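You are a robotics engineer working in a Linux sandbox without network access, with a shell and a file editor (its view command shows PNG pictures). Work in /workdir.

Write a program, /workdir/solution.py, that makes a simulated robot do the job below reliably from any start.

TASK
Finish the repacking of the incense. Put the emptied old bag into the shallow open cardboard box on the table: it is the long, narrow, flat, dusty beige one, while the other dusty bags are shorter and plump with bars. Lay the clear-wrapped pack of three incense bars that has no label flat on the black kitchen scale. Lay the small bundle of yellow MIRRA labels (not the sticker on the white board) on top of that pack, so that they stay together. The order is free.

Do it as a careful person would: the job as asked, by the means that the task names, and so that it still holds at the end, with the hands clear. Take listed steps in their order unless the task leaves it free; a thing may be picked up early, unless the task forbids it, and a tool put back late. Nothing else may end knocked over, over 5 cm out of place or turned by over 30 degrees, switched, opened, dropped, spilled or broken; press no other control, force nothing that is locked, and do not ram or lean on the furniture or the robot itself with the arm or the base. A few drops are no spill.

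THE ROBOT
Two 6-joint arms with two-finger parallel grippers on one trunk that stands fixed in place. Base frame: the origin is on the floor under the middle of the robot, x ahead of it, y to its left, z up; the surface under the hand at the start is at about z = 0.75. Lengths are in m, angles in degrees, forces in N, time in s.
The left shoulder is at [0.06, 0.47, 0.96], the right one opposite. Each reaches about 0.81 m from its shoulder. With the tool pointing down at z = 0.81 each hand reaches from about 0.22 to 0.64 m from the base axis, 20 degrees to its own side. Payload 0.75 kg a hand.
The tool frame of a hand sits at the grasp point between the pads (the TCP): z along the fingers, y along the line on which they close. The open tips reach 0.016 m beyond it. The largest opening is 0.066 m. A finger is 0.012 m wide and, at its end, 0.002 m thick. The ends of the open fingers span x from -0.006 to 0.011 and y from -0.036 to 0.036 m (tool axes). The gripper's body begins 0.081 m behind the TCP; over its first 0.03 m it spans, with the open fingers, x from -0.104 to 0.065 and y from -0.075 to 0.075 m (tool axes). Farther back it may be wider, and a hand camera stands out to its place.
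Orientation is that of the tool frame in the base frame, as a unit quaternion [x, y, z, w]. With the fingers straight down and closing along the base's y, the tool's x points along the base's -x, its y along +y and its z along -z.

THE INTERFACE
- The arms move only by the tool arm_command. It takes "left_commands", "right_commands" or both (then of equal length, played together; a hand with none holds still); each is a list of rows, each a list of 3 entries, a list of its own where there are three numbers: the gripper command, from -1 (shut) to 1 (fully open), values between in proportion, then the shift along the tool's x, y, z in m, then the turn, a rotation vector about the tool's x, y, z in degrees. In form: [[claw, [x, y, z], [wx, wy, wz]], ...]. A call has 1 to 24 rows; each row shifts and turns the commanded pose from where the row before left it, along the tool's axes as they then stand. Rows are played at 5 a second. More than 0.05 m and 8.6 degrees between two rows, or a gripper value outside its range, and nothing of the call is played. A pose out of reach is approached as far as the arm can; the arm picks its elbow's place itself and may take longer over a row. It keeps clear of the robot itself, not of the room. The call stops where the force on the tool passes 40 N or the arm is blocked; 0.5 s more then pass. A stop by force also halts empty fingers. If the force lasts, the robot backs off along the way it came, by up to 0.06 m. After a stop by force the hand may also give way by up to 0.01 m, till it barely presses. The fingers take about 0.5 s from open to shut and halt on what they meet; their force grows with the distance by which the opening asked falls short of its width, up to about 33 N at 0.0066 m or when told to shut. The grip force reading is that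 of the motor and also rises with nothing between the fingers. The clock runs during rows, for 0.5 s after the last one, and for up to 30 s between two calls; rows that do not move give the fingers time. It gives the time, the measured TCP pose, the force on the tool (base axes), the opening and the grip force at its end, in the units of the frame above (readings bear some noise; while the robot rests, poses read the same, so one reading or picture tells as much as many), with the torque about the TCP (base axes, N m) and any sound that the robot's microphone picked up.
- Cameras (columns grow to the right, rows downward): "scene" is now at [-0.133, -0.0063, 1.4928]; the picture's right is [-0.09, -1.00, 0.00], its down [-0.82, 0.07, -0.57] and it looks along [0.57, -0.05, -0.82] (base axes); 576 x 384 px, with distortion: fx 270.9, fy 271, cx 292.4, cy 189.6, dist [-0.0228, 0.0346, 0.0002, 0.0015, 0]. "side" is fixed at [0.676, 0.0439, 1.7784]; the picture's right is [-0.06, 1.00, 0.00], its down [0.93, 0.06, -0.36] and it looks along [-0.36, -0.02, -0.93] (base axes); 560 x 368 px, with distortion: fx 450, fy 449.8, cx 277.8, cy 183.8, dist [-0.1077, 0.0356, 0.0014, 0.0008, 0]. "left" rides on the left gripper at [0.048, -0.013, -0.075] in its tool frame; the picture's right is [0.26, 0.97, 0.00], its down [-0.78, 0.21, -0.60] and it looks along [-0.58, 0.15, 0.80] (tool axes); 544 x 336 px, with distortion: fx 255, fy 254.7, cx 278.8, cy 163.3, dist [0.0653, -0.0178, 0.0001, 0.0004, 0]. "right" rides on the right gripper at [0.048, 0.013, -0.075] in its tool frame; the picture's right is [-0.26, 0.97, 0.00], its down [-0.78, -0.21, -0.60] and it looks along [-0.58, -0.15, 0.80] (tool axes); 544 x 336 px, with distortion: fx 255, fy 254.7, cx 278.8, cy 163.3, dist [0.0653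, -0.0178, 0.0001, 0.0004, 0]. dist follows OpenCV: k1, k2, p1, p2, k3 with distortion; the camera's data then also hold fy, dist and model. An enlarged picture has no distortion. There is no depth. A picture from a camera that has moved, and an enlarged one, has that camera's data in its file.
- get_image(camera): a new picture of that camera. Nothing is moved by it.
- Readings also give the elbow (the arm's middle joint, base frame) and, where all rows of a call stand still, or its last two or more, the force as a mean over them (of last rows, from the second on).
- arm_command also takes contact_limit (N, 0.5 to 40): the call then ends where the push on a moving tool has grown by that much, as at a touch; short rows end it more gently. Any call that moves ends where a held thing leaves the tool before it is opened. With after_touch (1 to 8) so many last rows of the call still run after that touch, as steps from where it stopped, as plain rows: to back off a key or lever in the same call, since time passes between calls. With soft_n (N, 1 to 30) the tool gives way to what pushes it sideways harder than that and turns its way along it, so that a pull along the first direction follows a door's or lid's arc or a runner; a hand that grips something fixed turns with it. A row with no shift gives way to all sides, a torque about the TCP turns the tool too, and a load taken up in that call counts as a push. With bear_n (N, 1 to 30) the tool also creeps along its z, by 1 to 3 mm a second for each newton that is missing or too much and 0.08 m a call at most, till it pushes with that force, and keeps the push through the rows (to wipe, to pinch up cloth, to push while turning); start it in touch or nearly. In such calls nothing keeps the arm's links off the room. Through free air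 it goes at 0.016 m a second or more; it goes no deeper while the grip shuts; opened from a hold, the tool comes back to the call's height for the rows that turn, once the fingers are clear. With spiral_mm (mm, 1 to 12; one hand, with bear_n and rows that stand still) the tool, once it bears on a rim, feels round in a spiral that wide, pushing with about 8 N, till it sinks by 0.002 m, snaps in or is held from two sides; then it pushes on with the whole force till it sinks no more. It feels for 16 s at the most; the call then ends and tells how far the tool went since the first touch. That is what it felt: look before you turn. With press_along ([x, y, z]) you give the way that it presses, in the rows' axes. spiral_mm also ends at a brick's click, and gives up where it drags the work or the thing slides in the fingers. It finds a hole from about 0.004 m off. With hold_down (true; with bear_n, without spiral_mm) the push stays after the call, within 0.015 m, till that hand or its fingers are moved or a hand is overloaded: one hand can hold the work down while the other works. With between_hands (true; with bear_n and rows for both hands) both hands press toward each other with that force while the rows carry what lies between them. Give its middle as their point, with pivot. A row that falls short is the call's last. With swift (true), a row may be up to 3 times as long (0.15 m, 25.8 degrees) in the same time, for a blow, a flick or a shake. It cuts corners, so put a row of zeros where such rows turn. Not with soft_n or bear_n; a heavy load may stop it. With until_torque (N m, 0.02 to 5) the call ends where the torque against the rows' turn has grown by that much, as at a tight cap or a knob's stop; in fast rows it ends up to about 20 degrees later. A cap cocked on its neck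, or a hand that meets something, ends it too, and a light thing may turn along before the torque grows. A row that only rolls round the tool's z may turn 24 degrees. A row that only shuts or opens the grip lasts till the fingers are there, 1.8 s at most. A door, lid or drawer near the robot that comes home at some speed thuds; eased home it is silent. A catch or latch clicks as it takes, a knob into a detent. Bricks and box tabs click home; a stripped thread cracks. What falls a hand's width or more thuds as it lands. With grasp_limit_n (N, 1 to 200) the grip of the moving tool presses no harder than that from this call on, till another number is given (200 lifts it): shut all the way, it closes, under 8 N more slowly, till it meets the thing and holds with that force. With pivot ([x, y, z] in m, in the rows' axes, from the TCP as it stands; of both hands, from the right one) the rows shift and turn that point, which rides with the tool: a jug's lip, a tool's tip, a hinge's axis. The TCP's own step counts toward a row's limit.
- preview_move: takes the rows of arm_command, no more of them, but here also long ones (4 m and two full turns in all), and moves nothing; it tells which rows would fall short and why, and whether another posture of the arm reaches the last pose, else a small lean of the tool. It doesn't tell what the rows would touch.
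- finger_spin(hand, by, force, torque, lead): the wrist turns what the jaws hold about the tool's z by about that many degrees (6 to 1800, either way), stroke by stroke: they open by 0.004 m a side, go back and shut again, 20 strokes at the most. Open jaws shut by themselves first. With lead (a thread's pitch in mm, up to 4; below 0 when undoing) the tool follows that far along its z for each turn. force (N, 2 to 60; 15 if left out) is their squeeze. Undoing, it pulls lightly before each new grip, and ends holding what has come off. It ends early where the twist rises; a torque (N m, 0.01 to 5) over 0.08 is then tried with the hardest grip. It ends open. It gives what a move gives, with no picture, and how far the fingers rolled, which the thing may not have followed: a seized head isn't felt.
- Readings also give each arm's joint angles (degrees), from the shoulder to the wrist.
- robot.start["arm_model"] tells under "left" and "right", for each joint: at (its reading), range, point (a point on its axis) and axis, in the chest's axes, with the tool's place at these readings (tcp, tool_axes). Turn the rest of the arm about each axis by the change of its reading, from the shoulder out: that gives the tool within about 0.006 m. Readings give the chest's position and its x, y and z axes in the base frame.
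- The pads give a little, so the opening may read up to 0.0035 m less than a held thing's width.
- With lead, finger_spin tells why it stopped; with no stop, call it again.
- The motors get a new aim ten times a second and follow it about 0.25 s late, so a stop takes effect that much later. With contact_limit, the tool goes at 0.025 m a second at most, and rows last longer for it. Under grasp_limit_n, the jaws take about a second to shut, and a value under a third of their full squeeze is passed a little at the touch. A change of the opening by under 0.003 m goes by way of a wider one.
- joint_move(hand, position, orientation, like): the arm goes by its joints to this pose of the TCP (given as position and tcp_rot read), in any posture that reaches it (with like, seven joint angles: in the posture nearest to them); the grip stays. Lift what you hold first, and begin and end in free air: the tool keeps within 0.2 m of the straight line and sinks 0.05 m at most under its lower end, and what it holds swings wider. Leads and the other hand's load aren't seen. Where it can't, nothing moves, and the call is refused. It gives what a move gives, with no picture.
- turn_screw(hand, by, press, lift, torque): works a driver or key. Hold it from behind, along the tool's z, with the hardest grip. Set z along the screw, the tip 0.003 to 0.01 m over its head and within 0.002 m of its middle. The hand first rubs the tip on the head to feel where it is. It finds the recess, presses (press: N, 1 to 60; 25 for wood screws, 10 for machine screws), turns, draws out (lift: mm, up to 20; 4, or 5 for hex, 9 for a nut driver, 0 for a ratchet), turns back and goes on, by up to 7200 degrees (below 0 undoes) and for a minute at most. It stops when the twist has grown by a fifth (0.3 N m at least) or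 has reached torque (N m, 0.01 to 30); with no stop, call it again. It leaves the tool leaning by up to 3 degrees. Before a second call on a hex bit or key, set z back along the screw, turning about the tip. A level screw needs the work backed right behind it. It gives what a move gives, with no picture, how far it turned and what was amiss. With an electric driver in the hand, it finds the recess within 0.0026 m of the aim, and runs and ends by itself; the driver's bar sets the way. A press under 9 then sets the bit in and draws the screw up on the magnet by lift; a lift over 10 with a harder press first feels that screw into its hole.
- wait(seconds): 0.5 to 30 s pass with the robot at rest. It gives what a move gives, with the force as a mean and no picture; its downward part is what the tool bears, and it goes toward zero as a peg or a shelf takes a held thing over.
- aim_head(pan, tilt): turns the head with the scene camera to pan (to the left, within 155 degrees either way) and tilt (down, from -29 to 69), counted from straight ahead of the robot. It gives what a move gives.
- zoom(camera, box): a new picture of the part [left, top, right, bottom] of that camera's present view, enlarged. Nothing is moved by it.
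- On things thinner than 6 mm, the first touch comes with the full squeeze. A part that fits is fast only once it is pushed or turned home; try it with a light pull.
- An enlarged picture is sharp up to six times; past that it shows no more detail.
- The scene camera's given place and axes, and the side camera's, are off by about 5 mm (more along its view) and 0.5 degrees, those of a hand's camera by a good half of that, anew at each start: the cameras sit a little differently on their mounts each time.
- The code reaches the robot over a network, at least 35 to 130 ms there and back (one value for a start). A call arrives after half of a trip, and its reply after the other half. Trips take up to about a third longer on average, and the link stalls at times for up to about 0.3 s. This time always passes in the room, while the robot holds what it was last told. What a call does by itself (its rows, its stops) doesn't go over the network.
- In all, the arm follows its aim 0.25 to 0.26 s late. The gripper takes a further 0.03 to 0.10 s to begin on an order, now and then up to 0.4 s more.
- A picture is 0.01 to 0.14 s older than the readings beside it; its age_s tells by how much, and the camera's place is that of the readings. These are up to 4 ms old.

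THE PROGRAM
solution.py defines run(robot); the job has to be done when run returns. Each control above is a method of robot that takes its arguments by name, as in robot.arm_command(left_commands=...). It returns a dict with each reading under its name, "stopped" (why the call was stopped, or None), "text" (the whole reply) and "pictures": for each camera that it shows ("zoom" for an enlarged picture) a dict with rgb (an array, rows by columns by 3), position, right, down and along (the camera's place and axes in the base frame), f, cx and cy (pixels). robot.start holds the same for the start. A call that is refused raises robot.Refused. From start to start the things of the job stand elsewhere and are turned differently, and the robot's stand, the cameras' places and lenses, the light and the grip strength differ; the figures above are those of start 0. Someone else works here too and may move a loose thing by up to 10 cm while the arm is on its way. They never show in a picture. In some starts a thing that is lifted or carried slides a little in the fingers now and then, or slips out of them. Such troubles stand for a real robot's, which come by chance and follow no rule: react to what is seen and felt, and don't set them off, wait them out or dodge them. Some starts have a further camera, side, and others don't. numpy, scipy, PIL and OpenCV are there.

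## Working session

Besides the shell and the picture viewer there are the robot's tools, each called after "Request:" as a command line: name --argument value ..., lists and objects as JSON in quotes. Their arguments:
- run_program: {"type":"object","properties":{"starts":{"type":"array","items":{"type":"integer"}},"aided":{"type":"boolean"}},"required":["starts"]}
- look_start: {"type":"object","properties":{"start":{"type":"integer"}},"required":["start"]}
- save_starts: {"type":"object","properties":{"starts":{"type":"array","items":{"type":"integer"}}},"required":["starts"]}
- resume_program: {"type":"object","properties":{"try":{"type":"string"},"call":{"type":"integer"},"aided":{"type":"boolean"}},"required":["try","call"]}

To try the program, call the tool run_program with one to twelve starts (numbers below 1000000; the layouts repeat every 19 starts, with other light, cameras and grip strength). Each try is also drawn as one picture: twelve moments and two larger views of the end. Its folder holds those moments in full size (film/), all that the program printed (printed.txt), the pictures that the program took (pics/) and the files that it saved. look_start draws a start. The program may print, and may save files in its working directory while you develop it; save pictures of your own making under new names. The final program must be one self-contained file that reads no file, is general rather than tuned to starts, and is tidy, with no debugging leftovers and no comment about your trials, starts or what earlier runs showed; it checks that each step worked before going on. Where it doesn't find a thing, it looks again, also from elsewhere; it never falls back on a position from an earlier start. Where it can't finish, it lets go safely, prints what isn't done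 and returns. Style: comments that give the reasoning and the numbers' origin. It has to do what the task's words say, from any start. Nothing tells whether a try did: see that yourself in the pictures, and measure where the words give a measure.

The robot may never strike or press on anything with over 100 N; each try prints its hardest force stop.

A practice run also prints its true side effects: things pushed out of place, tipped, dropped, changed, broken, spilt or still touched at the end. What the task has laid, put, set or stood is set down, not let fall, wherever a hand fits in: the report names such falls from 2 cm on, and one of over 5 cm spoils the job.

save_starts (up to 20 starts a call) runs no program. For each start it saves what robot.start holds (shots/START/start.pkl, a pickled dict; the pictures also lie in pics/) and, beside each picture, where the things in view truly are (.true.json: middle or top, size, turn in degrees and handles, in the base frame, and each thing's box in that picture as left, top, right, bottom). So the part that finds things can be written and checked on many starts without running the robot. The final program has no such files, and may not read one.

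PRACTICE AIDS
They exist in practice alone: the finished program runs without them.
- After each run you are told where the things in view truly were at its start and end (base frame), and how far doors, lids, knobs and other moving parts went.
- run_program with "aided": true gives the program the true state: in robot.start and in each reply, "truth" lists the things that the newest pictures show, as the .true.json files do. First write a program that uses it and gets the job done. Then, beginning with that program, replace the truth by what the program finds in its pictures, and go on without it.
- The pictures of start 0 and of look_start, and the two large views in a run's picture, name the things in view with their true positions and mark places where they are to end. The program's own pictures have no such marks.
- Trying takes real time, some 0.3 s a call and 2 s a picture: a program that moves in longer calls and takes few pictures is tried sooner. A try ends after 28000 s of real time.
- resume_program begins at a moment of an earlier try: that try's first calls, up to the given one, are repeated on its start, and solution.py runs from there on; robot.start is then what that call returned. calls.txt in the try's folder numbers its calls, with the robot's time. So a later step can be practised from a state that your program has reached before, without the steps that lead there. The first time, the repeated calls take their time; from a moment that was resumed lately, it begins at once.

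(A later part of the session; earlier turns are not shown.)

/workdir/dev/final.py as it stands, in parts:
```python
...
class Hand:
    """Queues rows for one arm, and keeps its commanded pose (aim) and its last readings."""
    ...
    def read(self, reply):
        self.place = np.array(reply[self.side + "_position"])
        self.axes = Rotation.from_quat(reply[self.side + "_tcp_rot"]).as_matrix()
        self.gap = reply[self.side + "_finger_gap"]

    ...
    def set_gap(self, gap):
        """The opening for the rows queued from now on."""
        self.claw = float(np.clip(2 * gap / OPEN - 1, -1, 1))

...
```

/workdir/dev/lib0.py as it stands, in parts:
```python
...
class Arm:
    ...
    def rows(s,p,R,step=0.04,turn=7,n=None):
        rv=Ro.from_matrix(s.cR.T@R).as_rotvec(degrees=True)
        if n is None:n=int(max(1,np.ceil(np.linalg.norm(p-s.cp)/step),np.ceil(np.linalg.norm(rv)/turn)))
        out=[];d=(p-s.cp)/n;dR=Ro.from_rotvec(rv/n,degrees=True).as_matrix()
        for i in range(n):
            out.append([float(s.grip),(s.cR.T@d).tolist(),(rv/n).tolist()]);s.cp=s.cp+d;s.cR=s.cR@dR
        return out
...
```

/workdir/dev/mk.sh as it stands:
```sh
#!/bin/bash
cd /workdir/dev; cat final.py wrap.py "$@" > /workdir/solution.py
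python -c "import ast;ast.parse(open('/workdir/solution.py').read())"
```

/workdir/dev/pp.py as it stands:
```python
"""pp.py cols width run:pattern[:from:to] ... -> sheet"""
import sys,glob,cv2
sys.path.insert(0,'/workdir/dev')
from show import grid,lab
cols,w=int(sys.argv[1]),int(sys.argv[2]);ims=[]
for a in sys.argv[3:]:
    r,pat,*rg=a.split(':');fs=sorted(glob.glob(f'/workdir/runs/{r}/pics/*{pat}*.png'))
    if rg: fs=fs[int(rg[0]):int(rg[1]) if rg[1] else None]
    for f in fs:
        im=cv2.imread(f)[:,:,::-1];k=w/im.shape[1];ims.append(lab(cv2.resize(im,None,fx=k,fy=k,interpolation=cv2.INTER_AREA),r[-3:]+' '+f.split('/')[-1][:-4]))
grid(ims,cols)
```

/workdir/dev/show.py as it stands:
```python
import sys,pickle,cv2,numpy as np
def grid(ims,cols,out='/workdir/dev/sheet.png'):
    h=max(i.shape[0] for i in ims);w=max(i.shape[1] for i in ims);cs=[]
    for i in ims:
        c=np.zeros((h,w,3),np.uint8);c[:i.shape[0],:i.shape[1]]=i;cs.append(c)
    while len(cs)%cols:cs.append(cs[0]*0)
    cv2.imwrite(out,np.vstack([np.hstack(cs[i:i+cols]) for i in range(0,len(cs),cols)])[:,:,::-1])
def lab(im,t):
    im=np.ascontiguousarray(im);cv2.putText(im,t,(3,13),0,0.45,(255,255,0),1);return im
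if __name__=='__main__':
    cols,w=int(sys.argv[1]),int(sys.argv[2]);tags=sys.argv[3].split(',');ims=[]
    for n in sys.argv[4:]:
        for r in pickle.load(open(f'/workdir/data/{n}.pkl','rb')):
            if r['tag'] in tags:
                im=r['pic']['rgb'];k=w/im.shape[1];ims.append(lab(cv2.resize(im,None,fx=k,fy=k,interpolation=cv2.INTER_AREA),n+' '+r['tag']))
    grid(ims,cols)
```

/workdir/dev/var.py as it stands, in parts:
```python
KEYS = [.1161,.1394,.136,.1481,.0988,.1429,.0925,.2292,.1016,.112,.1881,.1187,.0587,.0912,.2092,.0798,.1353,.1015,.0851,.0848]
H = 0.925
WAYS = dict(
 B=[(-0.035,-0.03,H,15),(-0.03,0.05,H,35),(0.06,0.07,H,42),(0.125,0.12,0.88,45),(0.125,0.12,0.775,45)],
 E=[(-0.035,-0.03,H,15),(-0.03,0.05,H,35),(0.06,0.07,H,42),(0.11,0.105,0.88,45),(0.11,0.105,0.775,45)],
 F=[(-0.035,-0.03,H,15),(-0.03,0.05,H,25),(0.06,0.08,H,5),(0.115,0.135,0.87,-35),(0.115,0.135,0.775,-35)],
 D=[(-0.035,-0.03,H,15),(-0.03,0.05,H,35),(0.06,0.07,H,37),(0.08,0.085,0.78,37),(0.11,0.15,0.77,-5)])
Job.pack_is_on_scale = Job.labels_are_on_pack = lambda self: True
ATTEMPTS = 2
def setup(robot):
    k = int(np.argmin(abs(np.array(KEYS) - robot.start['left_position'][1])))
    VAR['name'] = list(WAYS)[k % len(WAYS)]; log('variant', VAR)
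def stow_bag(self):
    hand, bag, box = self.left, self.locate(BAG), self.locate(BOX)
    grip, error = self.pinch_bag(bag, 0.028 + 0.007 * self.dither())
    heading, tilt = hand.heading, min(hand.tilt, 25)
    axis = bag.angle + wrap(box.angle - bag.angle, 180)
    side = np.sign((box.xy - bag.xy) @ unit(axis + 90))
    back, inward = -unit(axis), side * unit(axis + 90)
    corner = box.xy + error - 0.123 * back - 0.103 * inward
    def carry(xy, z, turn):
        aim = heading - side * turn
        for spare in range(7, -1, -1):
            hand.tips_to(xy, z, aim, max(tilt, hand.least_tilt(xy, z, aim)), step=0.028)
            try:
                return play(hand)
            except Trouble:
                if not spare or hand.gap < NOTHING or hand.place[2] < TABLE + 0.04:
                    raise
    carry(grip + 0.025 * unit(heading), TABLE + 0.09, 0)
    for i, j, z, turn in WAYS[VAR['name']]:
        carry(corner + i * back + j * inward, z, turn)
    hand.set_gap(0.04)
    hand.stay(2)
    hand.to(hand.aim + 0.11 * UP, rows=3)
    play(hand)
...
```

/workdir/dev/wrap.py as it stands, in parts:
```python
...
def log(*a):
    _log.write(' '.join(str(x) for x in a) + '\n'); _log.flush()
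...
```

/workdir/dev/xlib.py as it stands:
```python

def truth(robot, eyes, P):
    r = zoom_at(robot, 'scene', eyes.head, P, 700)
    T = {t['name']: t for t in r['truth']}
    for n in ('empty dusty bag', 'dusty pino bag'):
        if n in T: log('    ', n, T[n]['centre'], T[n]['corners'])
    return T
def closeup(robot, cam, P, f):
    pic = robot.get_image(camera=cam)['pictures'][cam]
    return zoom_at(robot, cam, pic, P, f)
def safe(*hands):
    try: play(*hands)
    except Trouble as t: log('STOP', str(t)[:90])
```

View /workdir/dev/s1.png

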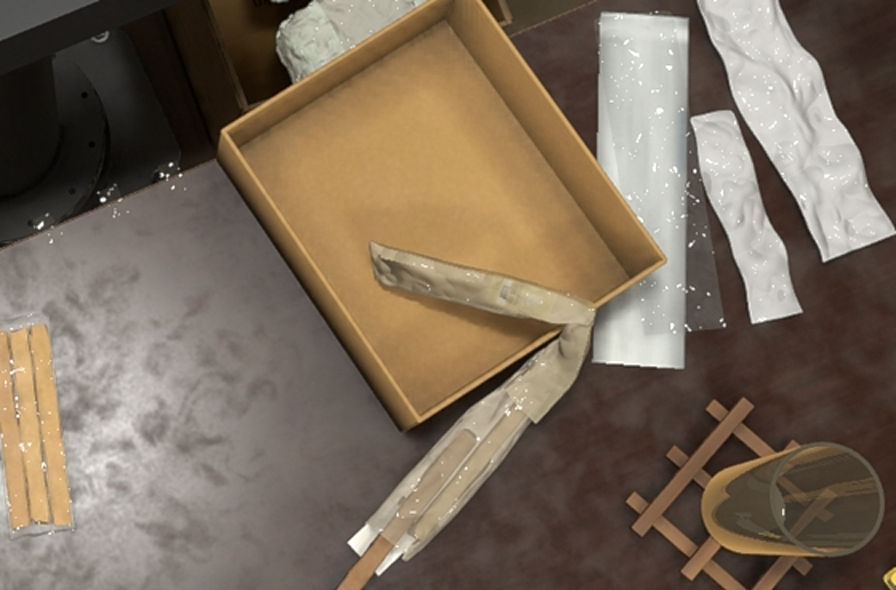

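```bash
cd /workdir; for v in S8 S4 S14 Ax P3; do f=$(grep -lx "$v" runs/*/printed.txt runs/*/log.txt 2>/dev/null | head -1); echo "== $v $f"; grep -v "dusty\|order box" $f | cut -c1-170 | tail -17; done
```

```text
== S8 runs/008_start30/log.txt
held
go         t=12.1 p=[0.374  0.0499 0.7763] err=[ -2.4071  -5.4416 -24.9213] rerr=[-2.3  0.8  0.1] F=[-1.2 -3.  -7.2] gap=0.0016 gf=33.1 stop=
pull       t=13.2 p=[0.3589 0.0481 0.7816] err=[  7.4929  -7.2416 -19.6213] rerr=[-2.   0.5 -0.3] F=[18.2 28.3 -5.6] gap=0.0016 gf=32.8 stop=
    L [0.5699 0.069  0.7668] [ 0.6 -1.2  0.2] 0.0078
pull
pull       t=14.8 p=[0.3412 0.0455 0.7834] err=[ 14.7929  -9.8416 -17.8213] rerr=[-2.  -0.  -0.9] F=[20.  25.  -5.7] gap=0.0016 gf=33.1 stop=
    L [0.5669 0.0655 0.7668] [-1.5 -2.   1.3] 0.0079
pull
pull       t=16.3 p=[0.325  0.0419 0.7859] err=[ 23.5929 -13.4416 -15.3213] rerr=[-2.  -0.8 -1.5] F=[21.8 23.4 -6.5] gap=0.0016 gf=33.0 stop=
    L [0.5627 0.0609 0.7666] [-2.9 -4.5  0.3] 0.008
pull
pull       t=17.8 p=[0.3117 0.0382 0.7867] err=[ 35.2929 -17.1416 -14.5213] rerr=[-2.  -1.4 -2.1] F=[26.  20.8 -6.6] gap=0.0016 gf=33.1 stop=
    L [0.5581 0.0562 0.7668] [-4.3 -5.3  3.7] 0.0083
pull
pull       t=19.3 p=[0.305  0.0322 0.7877] err=[ 53.5929 -23.1416 -13.5213] rerr=[-2.1 -1.9 -3.7] F=[32.8 18.7 -6.7] gap=0.0016 gf=33.1 stop=
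    L [0.5539 0.0522 0.7668] [-7.  -7.8  4.5] 0.0083
pull
== S4 runs/008_start32/log.txt
held
go         t=12.3 p=[0.3752 0.0503 0.7779] err=[ -1.2071  -4.0416 -23.3213] rerr=[-1.7  0.4 -0. ] F=[15.6 27.7 -6.9] gap=0.0016 gf=28.1 stop=
pull       t=13.3 p=[0.3586 0.0461 0.7811] err=[  7.1929  -8.2416 -20.1213] rerr=[-2.   0.3 -0.4] F=[18.5 27.  -6.5] gap=0.0016 gf=28.2 stop=
    L [0.5692 0.0669 0.7699] [-1.4 -0.2  0.9] 0.0041
pull
pull       t=14.7 p=[0.3411 0.0441 0.7828] err=[ 14.6929 -10.2416 -18.4213] rerr=[-2.  -0.4 -1. ] F=[20.4 25.3 -6.1] gap=0.0016 gf=28.3 stop=
    L [0.5688 0.0668 0.7698] [-3.4 -2.1  0.8] 0.0045
pull
pull       t=16.0 p=[0.3293 0.0407 0.7858] err=[ 27.8929 -13.6416 -15.4213] rerr=[-1.8 -1.2 -1.9] F=[24.9 23.  -5.9] gap=0.0016 gf=28.2 stop=
    L [0.5662 0.0646 0.7698] [-1.  -3.6  4.9] 0.0047
pull
pull       t=17.3 p=[0.3149 0.037  0.7873] err=[ 38.4929 -17.3416 -13.9213] rerr=[-1.8 -1.9 -2.6] F=[29.2 21.8 -5.8] gap=0.0016 gf=28.3 stop=
    L [0.5603 0.0587 0.7698] [-2.2 -6.4  6.5] 0.0057
pull
pull       t=18.8 p=[0.3136 0.0316 0.7903] err=[ 62.1929 -22.7416 -10.9213] rerr=[-1.6 -2.6 -4.1] F=[ -4.8 -15.2   0.2] gap=0.0016 gf=27.9 stop=stopped in row 2 (right ha
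    L [0.5554 0.0542 0.7697] [-13.4  10.    1.1] 0.0048
pull
== S14 runs/008_start36/log.txt
held
go         t=15.5 p=[0.3741 0.0475 0.7735] err=[ -2.3071  -6.8416 -27.7213] rerr=[-2.4  1.1  0.1] F=[-0.8 -3.3 -7.5] gap=0.0016 gf=4.3 stop=
pull       t=16.4 p=[0.3551 0.0476 0.7799] err=[  3.6929  -6.7416 -21.3213] rerr=[-2.2  0.6 -0.2] F=[18.3 29.3 -5.9] gap=0.0016 gf=4.1 stop=
    L [0.5732 0.0731 0.7664] [ 5.8 -3.2 -0.8] 0.0142
pull
pull       t=18.2 p=[0.3313 0.0465 0.7816] err=[  4.8929  -7.8416 -19.6213] rerr=[-2.2  0.1 -0.2] F=[15.8 26.6 -6.2] gap=0.0016 gf=4.0 stop=
    L [0.5697 0.0691 0.7663] [ 3.7 -3.7 -2.1] 0.0171
pull
pull       t=19.4 p=[0.3133 0.0451 0.7834] err=[ 11.8929  -9.2416 -17.8213] rerr=[-2.1 -0.2 -0.7] F=[17.6 25.2 -4.7] gap=0.002 gf=4.0 stop=
    L [0.5684 0.0678 0.7663] [ 2.7 -5.2  0.5] 0.0145
pull
pull       t=21.0 p=[0.2785 0.0473 0.7817] err=[  2.0929  -7.0416 -19.5213] rerr=[-2.2  0.3  0.2] F=[-3.8 -8.6 -0.4] gap=0.0005 gf=0.0 stop=stopped in row 2 (right hand):
    L [0.5693 0.0694 0.7664] [-2.2  3.   1.9] 0.014
pull
pull       t=22.2 p=[0.2548 0.0433 0.7685] err=[  3.3929 -11.0416 -32.7213] rerr=[-3.5  1.   0.2] F=[ 8.7 23.7 -6.4] gap=0.0005 gf=0.1 stop=
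    L [0.5694 0.0693 0.7665] [-3.3  2.7  1.1] 0.014
pull
== Ax runs/008_start24/log.txt
go         t=9.9 p=[0.538  0.0356 0.8504] err=[-1.0007  2.1419  1.6027] rerr=[-0.2  0.8 -0.4] F=[-20.8  22.1  -1.3] gap=0.0652 gf=0.1 stop=
land       t=11.7 p=[0.54   0.033  0.7704] err=[ 0.9993 -0.4581 -2.3973] rerr=[-0.6  0.2  0.1] F=[ 11.7 -11.   -0.9] gap=0.0653 gf=0.5 stop=
   nominal z 0.7688 got 0.7704
jaw        t=13.4 p=[0.5371 0.033  0.7702] err=[-1.9007 -0.4581 -2.5973] rerr=[0.  0.4 0.2] F=[ 14.3 -15.6   2.7] gap=0.0288 gf=32.4 stop=
held
pull       t=14.7 p=[0.2299 0.0397 0.7883] err=[ 13.4929  -5.6416 -17.9213] rerr=[-2.  -0.3 -0.7] F=[12.5 23.5 -6.5] gap=0.0013 gf=33.3 stop=
    L [0.5366 0.0325 0.7702] [ 12.3 -12.6   5.7] 0.0288
pull
pull       t=16.3 p=[0.2292 0.0356 0.7876] err=[ 32.7929  -9.7416 -18.6213] rerr=[-2.3 -0.9 -1.3] F=[ 0.9 -5.  -0.4] gap=0.0013 gf=33.0 stop=stopped in row 2 (right hand)
    L [0.536  0.0333 0.7701] [-4.6  3.1  3.9] 0.0293
pull
pull       t=17.6 p=[0.2288 0.0328 0.7843] err=[ 52.3929 -12.5416 -21.9213] rerr=[-2.5 -1.1 -1.9] F=[14.9 20.8 -3.2] gap=0.0013 gf=32.8 stop=
    L [0.537  0.0351 0.7704] [-1.7  3.5  2.3] 0.0293
pull
pull       t=18.6 p=[0.2274 0.0326 0.7836] err=[ 70.9929 -12.7416 -22.6213] rerr=[-2.6 -1.1 -2. ] F=[12.1 14.7 -2.9] gap=0.0013 gf=32.8 stop=
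    L [0.536  0.0345 0.7704] [-3.3 -3.2  6.2] 0.0294
pull
== P3 runs/008_start29/log.txt
held
go         t=16.1 p=[0.3765 0.0476 0.768 ] err=[  0.0929  -6.7416 -33.2213] rerr=[-2.2  0.8 -0.3] F=[ 3.2  4.5 -9. ] gap=0.0015 gf=13.0 stop=
pull       t=17.1 p=[0.3656 0.0427 0.7753] err=[ 14.1929 -11.6416 -25.9213] rerr=[-2.2 -0.  -1. ] F=[23.3 27.3 -6.1] gap=0.0015 gf=13.2 stop=
    L [0.6079 0.0301 0.7761] [-12.4   8.2   4.8] 0.014
pull
pull       t=18.3 p=[0.3543 0.0384 0.7769] err=[ 27.8929 -15.9416 -24.3213] rerr=[-2.2 -0.8 -2.3] F=[27.  25.5 -6.8] gap=0.0015 gf=13.6 stop=
    L [0.602  0.0234 0.7758] [-14.    6.1   7.1] 0.0139
pull
pull       t=19.4 p=[0.3435 0.0338 0.7796] err=[ 42.0929 -20.5416 -21.6213] rerr=[-2.2 -1.8 -3.1] F=[31.8 22.5 -6.4] gap=0.0019 gf=13.3 stop=
    L [0.5961 0.0172 0.7755] [-14.6   3.8   7.6] 0.0139
pull
pull       t=20.5 p=[0.3477 0.0299 0.7823] err=[ 71.2929 -24.4416 -18.9213] rerr=[-1.8 -2.4 -3.7] F=[ -6.1 -18.8   0.4] gap=0.0014 gf=13.1 stop=stopped in row 2 (right ha
    L [0.593 0.013 0.776] [ 12.6 -11.8   0.1] 0.014
pull
pull       t=21.7 p=[0.3374 0.0225 0.7679] err=[ 85.9929 -31.8416 -33.3213] rerr=[-3.1 -2.4 -4.7] F=[22.1 23.1 -7.3] gap=0.0014 gf=13.4 stop=
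    L [0.5878 0.0075 0.7755] [  6.7 -11.4   1.3] 0.0142
pull
```

```bash
cd /workdir; for v in Aup Afwd; do f=$(grep -lx "$v" runs/*/log.txt 2>/dev/null | head -1); echo "== $v $f"; grep -v "order box\|^pull$" $f | cut -c1-200 | tail -17; done; cat runs/008_start24/calls.txt | tr '\n' ';' | cut -c1-1500; python dev/pp.py 4 380 008_start24:zoom:2:11; grep -n "Refused\|stopped" runs/008_start24/log.txt | cut -c1-400
```

```text
== Aup runs/008_start25/log.txt
Aup
right 7
land       t=4.0 p=[0.3797 0.0537 0.7697] err=[ 3.2929 -0.6416 -1.5213] rerr=[ 0.  -0.3 -0.1] F=[ -7.9 -15.4   2.6] gap=0.0578 gf=0.4 stop=
   nominal z 0.7672 got 0.7697
jaw        t=5.6 p=[0.3792 0.0537 0.7713] err=[ 2.7929 -0.6416  0.0787] rerr=[-0.1 -0.2 -0.1] F=[ -9.1 -15.    3.6] gap=0.0018 gf=28.6 stop=
pinched
     empty dusty bag [0.499, 0.07, 0.757] [[0.647, 0.057, 0.753], [0.645, 0.102, 0.753], [0.365, 0.051, 0.75], [0.365, 0.035, 0.757]] 0.775
     dusty pino bag [0.699, 0.049, 0.757] [[0.805, 0.035, 0.751], [0.797, 0.091, 0.752], [0.592, 0.054, 0.755], [0.6, 0.016, 0.756]] 0.767
     dusty pino bag [0.699, 0.049, 0.757] [[0.805, 0.035, 0.751], [0.797, 0.091, 0.752], [0.592, 0.054, 0.755], [0.6, 0.016, 0.756]] 0.767
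go         t=6.8 p=[0.3755 0.0474 0.7791] err=[ -0.9071  -6.9416 -27.1213] rerr=[-2.3  1.2 -0.3] F=[-0.4 -0.9 -8. ] gap=0.0018 gf=28.7 stop=
go         t=8.2 p=[0.2395 0.0394 0.7896] err=[  3.0929  -4.9416 -16.6213] rerr=[-1.9  0.2 -0.2] F=[ 6.7 20.5 -5.3] gap=0.0018 gf=28.6 stop=
     empty dusty bag [0.359, 0.058, 0.766] [[0.506, 0.048, 0.751], [0.503, 0.093, 0.753], [0.22, 0.029, 0.78], [0.225, 0.021, 0.776]] 0.793
     label slip [0.37, 0.061, 0.759] 1.0 0.762
== Afwd runs/008_start37/log.txt
     dusty pino bag [0.546, 0.033, 0.758] [[0.646, 0.011, 0.758], [0.636, 0.056, 0.751], [0.447, 0.048, 0.754], [0.454, 0.025, 0.757]] 0.777
     dusty pino bag [0.546, 0.033, 0.758] [[0.646, 0.011, 0.758], [0.636, 0.056, 0.751], [0.447, 0.048, 0.754], [0.454, 0.026, 0.757]] 0.777
pull       t=15.7 p=[0.3119 0.0651 0.8077] err=[-4.5071  0.7584  1.4787] rerr=[-0.3 -0.3  0.7] F=[-15.  -25.4  -0.2] gap=0.0018 gf=16.6 stop=
    L [0.5294 0.0381 0.7688] [-9.8 10.3  1.2] 0.029
     empty dusty bag [0.389, 0.057, 0.79] [[0.5, 0.049, 0.751], [0.501, 0.077, 0.757], [0.298, 0.064, 0.797], [0.294, 0.04, 0.797]] 0.834
     dusty pino bag [0.547, 0.033, 0.758] [[0.646, 0.011, 0.76], [0.634, 0.056, 0.75], [0.448, 0.048, 0.754], [0.447, 0.038, 0.76]] 0.777
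     dusty pino bag [0.547, 0.033, 0.758] [[0.646, 0.011, 0.76], [0.634, 0.056, 0.75], [0.448, 0.048, 0.754], [0.447, 0.038, 0.759]] 0.777
pull       t=17.4 p=[0.2617 0.0924 0.8082] err=[ 5.2929 -1.9416  1.9787] rerr=[-0.1 -0.2 -0.2] F=[ -9.6 -29.1   0.9] gap=0.0018 gf=16.9 stop=
    L [0.5294 0.0377 0.7691] [-8.5  8.   0. ] 0.0292
     empty dusty bag [0.367, 0.074, 0.783] [[0.504, 0.076, 0.768], [0.247, 0.092, 0.798], [0.243, 0.068, 0.8], [0.498, 0.047, 0.751]] 0.821
     dusty pino bag [0.546, 0.033, 0.758] [[0.645, 0.012, 0.759], [0.632, 0.057, 0.752], [0.448, 0.049, 0.755], [0.447, 0.038, 0.76]] 0.777
     dusty pino bag [0.546, 0.033, 0.758] [[0.645, 0.012, 0.758], [0.632, 0.058, 0.751], [0.448, 0.049, 0.755], [0.447, 0.038, 0.759]] 0.777
pull       t=19.2 p=[0.2321 0.1123 0.804 ] err=[ 35.6929 -12.0416  -2.2213] rerr=[-1.  -1.6 -2.3] F=[  1.8 -37.6  -0.7] gap=0.002 gf=16.7 stop=
    L [0.5232 0.033  0.7684] [ 2.7 -7.2  2.8] 0.0293
     empty dusty bag [0.346, 0.083, 0.779] [[0.484, 0.071, 0.764], [0.213, 0.108, 0.794], [0.211, 0.09, 0.799], [0.487, 0.043, 0.751]] 0.813
     dusty pino bag [0.538, 0.027, 0.757] [[0.627, 0.043, 0.75], [0.441, 0.05, 0.757], [0.439, 0.033, 0.759], [0.638, 0.005, 0.757]] 0.771
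     dusty pino bag [0.538, 0.027, 0.757] [[0.627, 0.042, 0.75], [0.441, 0.05, 0.757], [0.439, 0.033, 0.759], [0.637, 0.005, 0.757]] 0.77
1 2.5 s arm_command;2 4.1 s arm_command;3 5.5 s arm_command;4 5.6 s zoom;5 5.7 s zoom;6 5.8 s get_image;7 6.6 s arm_command;8 8.0 s arm_command;9 8.1 s zoom;10 9.9 s arm_command;11 11.7 s arm_command;12 13.4 s arm_command;13 13.5 s zoom;14 13.6 s zoom;15 13.7 s get_image;16 14.7 s arm_command;17 14.8 s zoom;18 14.9 s zoom;19 15.0 s get_image;20 16.3 s arm_command;21 16.4 s zoom;22 16.5 s zoom;23 16.6 s get_image;24 17.6 s arm_command;25 17.6 s zoom;26 17.7 s zoom;27 17.8 s get_image;28 18.6 s arm_command;29 18.7 s zoom;30 18.8 s zoom;31 18.9 s get_image;
34:pull       t=16.3 p=[0.2292 0.0356 0.7876] err=[ 32.7929  -9.7416 -18.6213] rerr=[-2.3 -0.9 -1.3] F=[ 0.9 -5.  -0.4] gap=0.0013 gf=33.0 stop=stopped in row 2 (right hand): the force on the tool passed Traceback (most recent call last):
  File "/workdir/dev/pp.py", line 11, in <module>
    grid(ims,cols)
    ~~~~^^^^^^^^^^
  File "/workdir/dev/show.py", line 3, in grid
    h=max(i.shape[0] for i in ims);w=max(i.shape[1] for i in ims);cs=[]
ValueError: max() iterable argument is empty
```

View /workdir/dev/sheet.png

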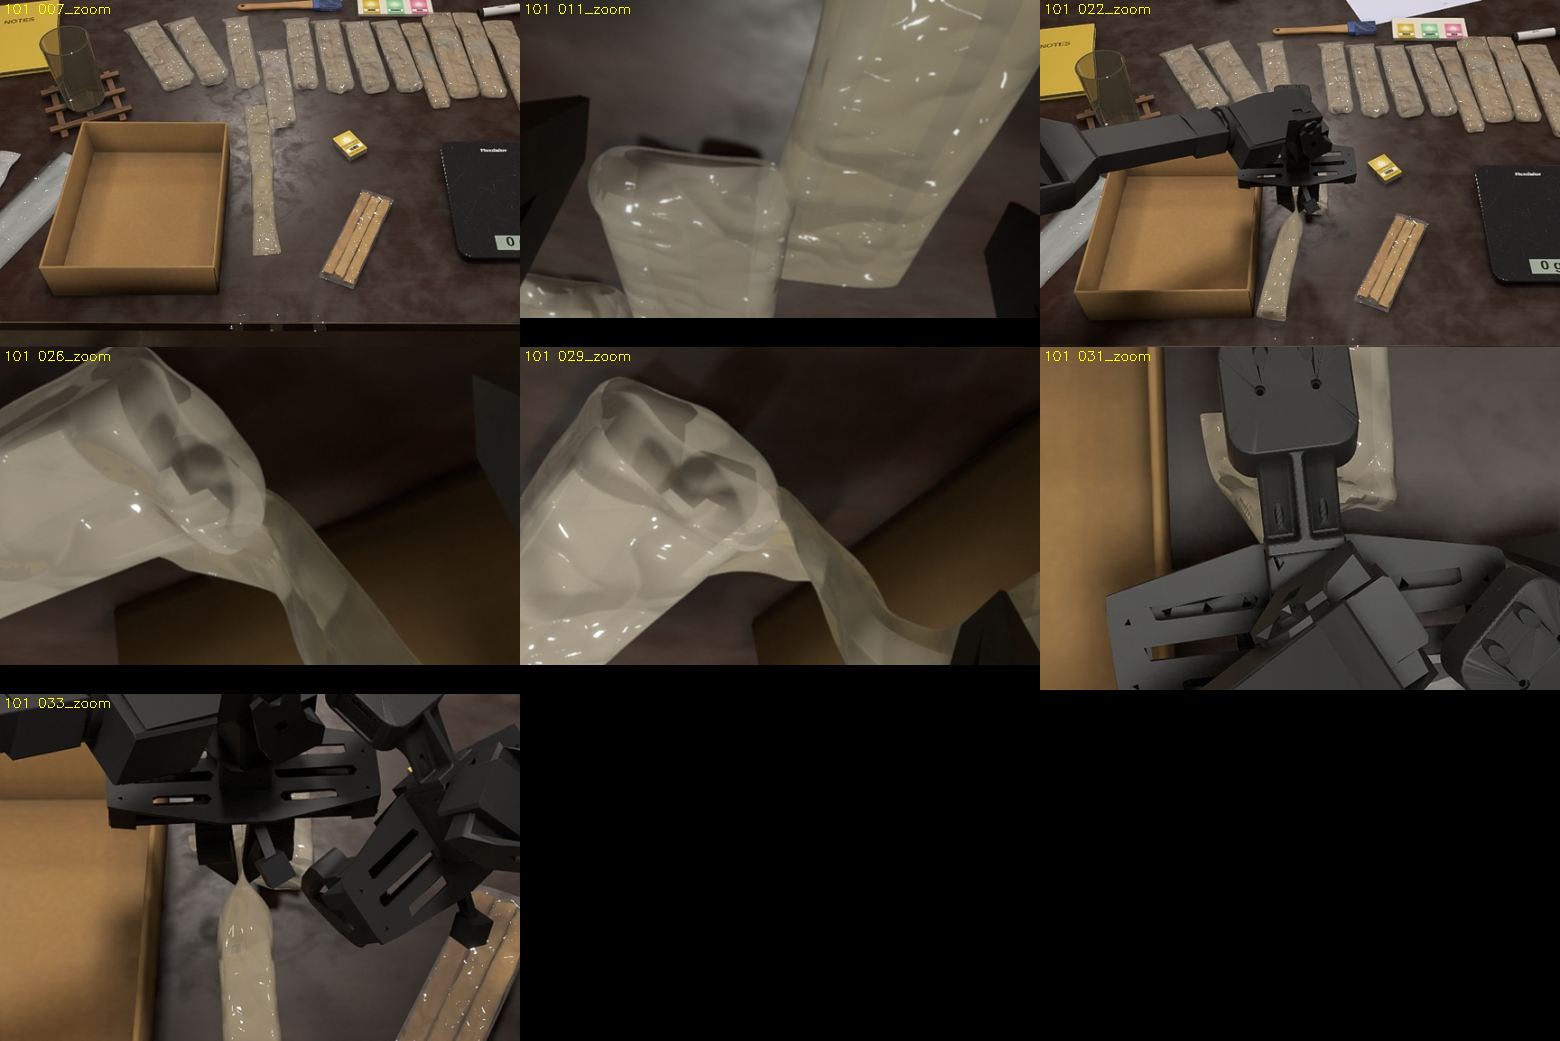

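```bash
cd /workdir; cat > dev/x2.py <<'E'

def run(robot):
    L, R = Hand(robot, 'left'), Hand(robot, 'right'); L.claw = R.claw = -1.0
    class E: head = robot.get_image(camera='scene')['pictures']['scene']
    def go(hand, d, step=0.01):
        n = int(np.ceil(np.linalg.norm(d) / step))
        for _ in range(n):
            hand.rows.append([-1.0, (hand.aim_axes.T @ np.array(d) / n).tolist(), [0, 0, 0]])
        hand.aim = hand.aim + d
    def state(tag):
        r = robot.wait(seconds=0.5)
        log(tag, 'R', r['right_position'], r['right_contact_force'], r['right_finger_gap'], 'L', r['left_position'], r['left_contact_force'], r['left_finger_gap'])
    state('start')
    truth(robot, E, [0.45, 0.05, 0.76])
    go(R, [0.02, -0.07, 0.09], 0.03); safe(R); state('up')
    d = np.array([-0.75, -0.4, 0.53])
    for k in range(7):
        go(R, 0.015 * d, 0.005); safe(R); state(f'pull{k}')
        for w in ([0, 0.03, 0.025], [0, -0.06, -0.04], [0, 0.03, 0.015]):
            if k >= 3: go(R, w, 0.02)
        if k >= 3:
            safe(R); state('wiggled'); truth(robot, E, [0.42, 0.03, 0.78])
    robot.wait(seconds=5); state('held'); truth(robot, E, [0.42, 0.03, 0.78])
E
cd dev; cat final.py wrap.py xlib.py x2.py > ../solution.py
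```

```text
(no output)
```

Request:
resume_program --try "008_start24" --call 15 --aided true

```text
start 24: the program ran to its end; ended at 51 s after 34 calls; force stops 12, the hardest at 40 N; side effects: bag pino bar1 was pushed out of place; bag pino bar2 was pushed out of place; bag pino bar1 is still touched; bag pino bar2 is still touched; old bag is still touched; bag pino is still touched; picture: runs/024_start24/film.png
truly, at the start (base frame, m): empty dusty bag middle [0.504, 0.067, 0.756]; order box top [0.418, 0.226, 0.756], turned -89.0 degrees; unlabelled incense pack middle [0.36, -0.135, 0.756], turned 94.0 degrees; kitchen scale pan top [0.468, -0.3, 0.768], turned -90.0 degrees; bundle of mirra labels middle [0.626, -0.117, 0.755], turned -89.0 degrees; kitchen scale tare button middle [0.364, -0.355, 0.769], slid to -0.0 (shut 0.0, open 0.002); kitchen scale middle [0.45, -0.3, 0.759], turned -90.0 degrees; open order box middle [0.418, 0.226, 0.787], turned -89.0 degrees; label slip middle [0.479, 0.065, 0.751], its own corners [[0.455, 0.074, 0.751], [0.456, 0.053, 0.751], [0.504, 0.057, 0.751], [0.502, 0.078, 0.751]], 100% lying open; packing tape roll middle [0.387, -0.471, 0.774], turned -90.0 degrees
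truly, at the end (base frame, m): empty dusty bag middle [0.371, 0.012, 0.807]; order box top [0.418, 0.226, 0.756], turned -89.0 degrees; unlabelled incense pack middle [0.36, -0.135, 0.756], turned 94.0 degrees; kitchen scale pan top [0.468, -0.3, 0.768], turned -90.0 degrees; bundle of mirra labels middle [0.626, -0.117, 0.755], turned -89.0 degrees; pino incense bar middle [0.543, 0.043, 0.758], turned -95.0 degrees; dusty pino bag middle [0.553, 0.034, 0.759]; pino incense bar middle [0.549, 0.027, 0.757], turned -95.0 degrees; pino label slip middle [0.566, 0.035, 0.768], its own corners [[0.545, 0.035, 0.763], [0.549, 0.039, 0.77], [0.589, 0.031, 0.763], [0.589, 0.048, 0.77]], 62% lying open; label slip middle [0.356, 0.01, 0.814], its own corners [[0.334, 0.01, 0.83], [0.337, -0.008, 0.819], [0.377, 0.01, 0.799], [0.374, 0.028, 0.809]], 91% lying open; tape strip middle [0.25, -0.021, 0.75], turned -84.0 degrees; tape strip middle [0.25, 0.035, 0.75], turned -90.0 degrees; tape strip middle [0.25, 0.086, 0.75], turned -96.0 degrees; open order box middle [0.418, 0.226, 0.787], turned -89.0 degrees; rosa incense bar middle [0.787, 0.014, 0.756], turned -84.0 degrees; rosa incense bar middle [0.791, 0.0, 0.756], turned -84.0 degrees
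truly, parts that move: kitchen scale tare button slides from 0 (shut) to 2 (open) mm: -0 at the start, -0 to -0 on the way, -0 at the end
```

```bash
cd /workdir; grep -v "^l t\|^r t" runs/024_start24/log.txt | cut -c1-190; echo; grep "^r t" runs/024_start24/log.txt | cut -c1-120
```

```text
start R [0.2386, 0.0423, 0.7892] [5.1, 16.6, -5.5] 0.0017 L [0.5372, 0.033, 0.7703] [12.0, -13.8, 1.4] 0.0289
     empty dusty bag [0.362, 0.053, 0.769] [[0.508, 0.048, 0.751], [0.505, 0.089, 0.75], [0.226, 0.03, 0.766], [0.227, 0.011, 0.783]]
     dusty pino bag [0.559, 0.038, 0.759] [[0.657, 0.014, 0.757], [0.649, 0.063, 0.752], [0.462, 0.054, 0.759], [0.459, 0.037, 0.76]]
STOP stopped in row 4 (right hand): the force on the tool passed its limit at 40 N (the reading
up R [0.2615, -0.0254, 0.8657] [-3.2, -17.3, -0.3] 0.0017 L [0.5342, 0.0302, 0.7701] [23.3, -25.5, 1.6] 0.0294
STOP stopped in row 4 (right hand): the force on the tool passed its limit at 40 N (the reading
pull0 R [0.2617, -0.0257, 0.8657] [-2.4, -9.5, -4.3] 0.0017 L [0.5342, 0.0303, 0.7701] [18.4, -23.4, 1.3] 0.0296
STOP stopped in row 4 (right hand): the force on the tool passed its limit at 40 N (the reading
pull1 R [0.2618, -0.0261, 0.8656] [-2.5, -7.1, -3.8] 0.0017 L [0.5341, 0.0304, 0.7701] [15.7, -16.0, 1.2] 0.0297
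STOP stopped in row 4 (right hand): the force on the tool passed its limit at 40 N (the reading
pull2 R [0.2621, -0.0264, 0.8656] [-2.2, -8.1, -4.2] 0.0017 L [0.5341, 0.0305, 0.7701] [13.9, -15.1, 1.8] 0.0294
STOP stopped in row 4 (right hand): the force on the tool passed its limit at 40 N (the reading
pull3 R [0.262, -0.028, 0.8646] [0.2, -3.7, -2.4] 0.0017 L [0.5341, 0.0306, 0.7701] [9.8, -10.3, 2.4] 0.0296
STOP stopped in row 2 (right hand): the force on the tool passed its limit at 40 N (the reading
wiggled R [0.2627, -0.0277, 0.8651] [2.0, 3.1, -0.5] 0.0017 L [0.5341, 0.0307, 0.7701] [9.0, -11.1, 2.6] 0.0296
     empty dusty bag [0.37, 0.012, 0.808] [[0.5, 0.046, 0.752], [0.495, 0.076, 0.774], [0.249, -0.04, 0.842], [0.25, -0.057, 0.86]]
     dusty pino bag [0.554, 0.033, 0.758] [[0.652, 0.033, 0.769], [0.456, 0.046, 0.761], [0.457, 0.034, 0.76], [0.653, 0.016, 0.765]]
STOP stopped in row 4 (right hand): the force on the tool passed its limit at 40 N (the reading
pull4 R [0.263, -0.0288, 0.8645] [-0.3, -3.2, -1.4] 0.0017 L [0.5339, 0.0308, 0.7701] [3.8, 2.6, -0.2] 0.0299
STOP stopped in row 2 (right hand): the force on the tool passed its limit at 40 N (the reading
wiggled R [0.2635, -0.0286, 0.8648] [1.7, 6.3, 0.2] 0.0017 L [0.5337, 0.0306, 0.7701] [-4.6, -15.1, -0.6] 0.0298
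     empty dusty bag [0.37, 0.011, 0.807] [[0.499, 0.045, 0.751], [0.495, 0.075, 0.773], [0.25, -0.04, 0.842], [0.251, -0.058, 0.86]]
     dusty pino bag [0.554, 0.033, 0.758] [[0.648, 0.04, 0.767], [0.455, 0.045, 0.761], [0.457, 0.033, 0.76], [0.652, 0.021, 0.765]]
STOP stopped in row 4 (right hand): the force on the tool passed its limit at 40 N (the reading
pull5 R [0.2636, -0.0292, 0.8642] [0.6, 1.6, -1.2] 0.0017 L [0.5335, 0.0305, 0.7701] [1.0, -1.9, 0.5] 0.0292
STOP stopped in row 3 (right hand): the force on the tool passed its limit at 40 N (the reading
wiggled R [0.2648, -0.0274, 0.865] [6.1, 19.0, 3.5] 0.0017 L [0.5337, 0.031, 0.7701] [0.4, 0.7, 2.5] 0.0291
     empty dusty bag [0.371, 0.012, 0.807] [[0.499, 0.046, 0.752], [0.492, 0.078, 0.769], [0.251, -0.04, 0.842], [0.252, -0.057, 0.86]]
     dusty pino bag [0.553, 0.034, 0.759] [[0.646, 0.035, 0.77], [0.461, 0.05, 0.758], [0.457, 0.034, 0.761], [0.642, 0.018, 0.768]]
STOP stopped in row 4 (right hand): the force on the tool passed its limit at 40 N (the reading
pull6 R [0.2647, -0.0287, 0.8643] [-4.2, -12.0, -3.8] 0.0017 L [0.5338, 0.0313, 0.7701] [-0.7, 1.1, 1.2] 0.0292
STOP stopped in row 2 (right hand): the force on the tool passed its limit at 40 N (the reading
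wiggled R [0.2651, -0.0277, 0.865] [-0.7, 0.0, -1.3] 0.0017 L [0.534, 0.0315, 0.77] [20.7, -22.1, 1.6] 0.0292
     empty dusty bag [0.371, 0.011, 0.807] [[0.499, 0.047, 0.752], [0.491, 0.078, 0.77], [0.251, -0.04, 0.842], [0.253, -0.058, 0.86]]
     dusty pino bag [0.553, 0.034, 0.759] [[0.644, 0.036, 0.763], [0.461, 0.05, 0.758], [0.458, 0.034, 0.761], [0.641, 0.018, 0.768]]
held R [0.2654, -0.0277, 0.8651] [0.7, -1.3, -1.8] 0.0017 L [0.534, 0.0318, 0.7701] [14.5, -16.4, 2.4] 0.0295
     empty dusty bag [0.371, 0.012, 0.807] [[0.499, 0.048, 0.752], [0.491, 0.078, 0.77], [0.252, -0.04, 0.842], [0.253, -0.058, 0.86]]
     dusty pino bag [0.553, 0.034, 0.759] [[0.645, 0.039, 0.763], [0.461, 0.05, 0.758], [0.457, 0.034, 0.761], [0.647, 0.023, 0.765]]

r t=17.3 p=[ 0.2612 -0.0256  0.8657] err=[  2.7   2.1 -13.2] h=40 a=5 F=[-3.1, -16.2, -0.3] gap=0.0017 stopped in row 4 
r t=20.0 p=[ 0.2614 -0.0258  0.8655] err=[11.5  5.8 -8.1] h=40 a=6 F=[-2.4, -10.1, -4.1] gap=0.0017 stopped in row 4 (ri
r t=22.6 p=[ 0.2616 -0.0262  0.8655] err=[11.4  5.6 -8. ] h=40 a=6 F=[-3.4, -7.7, -4.3] gap=0.0017 stopped in row 4 (rig
r t=25.1 p=[ 0.2619 -0.0265  0.8655] err=[11.6  5.7 -8. ] h=40 a=6 F=[-0.9, -7.7, -2.7] gap=0.0017 stopped in row 4 (rig
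r t=27.6 p=[ 0.2616 -0.0281  0.8645] err=[10.9  4.4 -9. ] h=40 a=6 F=[-0.1, -1.8, -1.5] gap=0.0017 stopped in row 4 (rig
r t=29.7 p=[ 0.2624 -0.0277  0.8651] err=[0.8 0.4 0.6] h=40 a=6 F=[1.5, 2.6, -1.2] gap=0.0017 stopped in row 2 (right ha
r t=32.2 p=[ 0.2626 -0.0289  0.8644] err=[11.4  4.8 -8.7] h=40 a=6 F=[0.6, -2.1, -2.1] gap=0.0017 stopped in row 4 (righ
r t=34.3 p=[ 0.2634 -0.0286  0.8648] err=[0.8 0.3 0.4] h=40 a=6 F=[2.5, 4.3, 1.6] gap=0.0017 stopped in row 2 (right han
r t=36.8 p=[ 0.2633 -0.0292  0.8642] err=[11.1  5.4 -8.6] h=40 a=6 F=[0.2, 2.5, -0.6] gap=0.0017 stopped in row 4 (right
r t=38.9 p=[ 0.2648 -0.0271  0.8654] err=[1.5 2.1 1.2] h=40 a=6 F=[8.8, 19.0, 5.9] gap=0.0017 stopped in row 3 (right ha
r t=41.3 p=[ 0.2644 -0.0289  0.8642] err=[10.9  4.2 -9.1] h=40 a=5 F=[-4.7, -11.1, -4.5] gap=0.0017 stopped in row 4 (ri
r t=43.4 p=[ 0.2651 -0.0278  0.865 ] err=[0.7 1.1 0.8] h=40 a=5 F=[-2.7, -0.2, -1.9] gap=0.0017 stopped in row 2 (right 
```

```bash
cd /workdir; python dev/ends.py 022 4 380 | cut -c1-200
```

```text
100 B t 26.6 pack -108,164,-12 lab -266,0,-1 | mid (128,91,61) top 100 (18,70,93) (25,92,89) (229,23,36) (237,56,18) pino None str 0.243
101 E t 22.5 pack -84,221,-12 lab -159,76,-1 | mid (103,118,62) top 108 (-13,83,82) (6,51,106) (211,183,9) (225,143,7) pino None str 0.237
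102 F t 41.0 pack -65,222,-12 lab 118,78,-1 | mid (104,92,63) top 108 (-8,96,86) (-8,103,88) (193,37,29) (213,52,23) pino (-29,51,85) str 0.008
103 D t 35.7 pack -51,203,-12 lab -52,76,-1 | mid (138,146,20) top 55 (67,135,24) (76,77,28) (249,151,8) (249,194,9) pino None str 0.276
108 B t 23.6 pack -107,165,-12 lab 229,7,-1 | mid (127,137,44) top 82 (9,135,59) (12,98,81) (240,200,11) (249,158,8) pino None str 0.241
109 E t 34.9 pack -18,237,-12 lab 31,-140,-1 | mid (97,109,83) top 124 (-21,114,115) (-15,76,107) (205,146,7) (216,106,12) pino (-158,-85,7) str 0.232
110 F t 24.7 pack -64,193,-12 lab 75,174,-1 | mid (108,99,68) top 106 (-5,96,78) (-2,129,59) (201,29,5) (224,65,6) pino None str 0.247
111 D t 26.0 pack -80,207,-12 lab 191,-28,-1 | mid (21,97,62) top 104 (-54,76,32) (-8,138,90) (128,47,40) (128,47,40) pino None str 0.16
112 B t 23.9 pack -95,192,-12 lab -119,253,-1 | mid (123,133,41) top 82 (11,90,78) (12,133,74) (232,207,36) (249,177,12) pino (-166,-89,7) str 0.246
113 E t 22.0 pack -118,196,-12 lab -226,-165,-1 | mid (112,100,57) top 105 (-6,70,87) (12,33,103) (234,164,38) (239,135,7) pino None str 0.239
114 F t 26.6 pack -115,210,-12 lab -153,135,-1 | mid (115,90,57) top 107 (0,94,83) (29,117,84) (203,11,5) (232,42,5) pino None str 0.267
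115 D t 24.2 pack -32,179,-12 lab -25,125,-1 | mid (69,95,62) top 92 (-41,66,80) (-31,99,56) (190,72,6) (202,107,29) pino (-189,-139,7) str 0.228
```

View /workdir/dev/sheet.png

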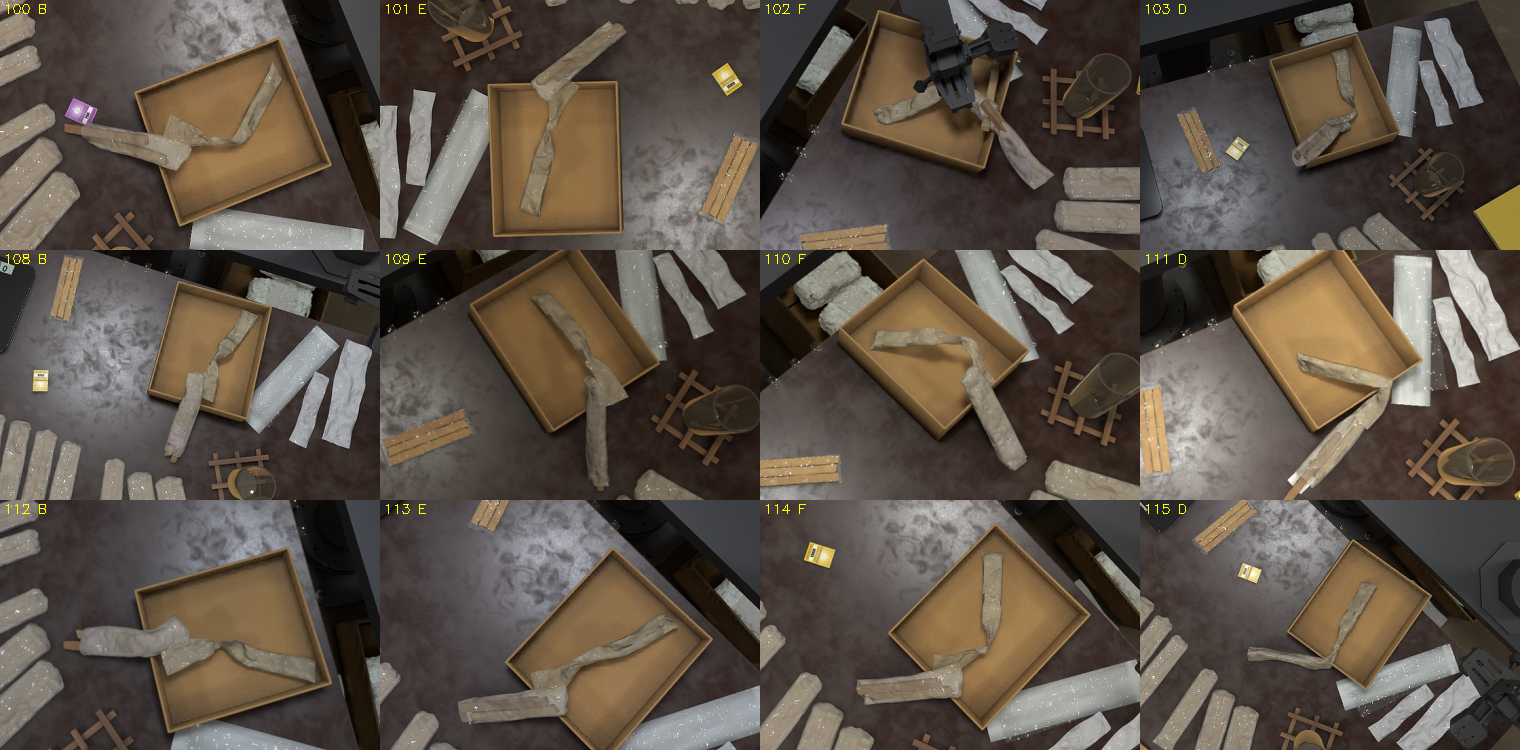

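```bash
cd /workdir/dev; python - <<'E'
s=open('var.py').read()
a=s.index('KEYS');b=s.index('Job.pack_is_on_scale')
s=s[:a]+'''H = 0.925
P = [(-0.035,-0.03,H,15),(-0.03,0.05,H,35),(0.06,0.07,H,42)]
WAYS = dict(
 G1=P+[(0.125,0.12,0.88,45),(0.125,0.12,0.79,45),(0.14,0.165,0.78,10)],
 G2=P+[(0.115,0.115,0.88,45),(0.12,0.12,0.81,45),(0.165,0.15,0.78,20)],
 G3=P+[(0.11,0.11,0.88,45),(0.125,0.13,0.83,35),(0.145,0.16,0.81,10),(0.145,0.16,0.775,10)])
'''+s[b:]
s=s.replace("k = int(np.argmin(abs(np.array(KEYS) - robot.start['left_position'][1])))","k = int(os.getcwd().split('start')[-1])")
s=s.replace("for spare in range(7, -1, -1)","for spare in range(3, -1, -1)").replace("hand.set_gap(0.04)","hand.set_gap(0.03)")
open('var.py','w').write(s)
E
./mk.sh var.py
```

```text
(no output)
```

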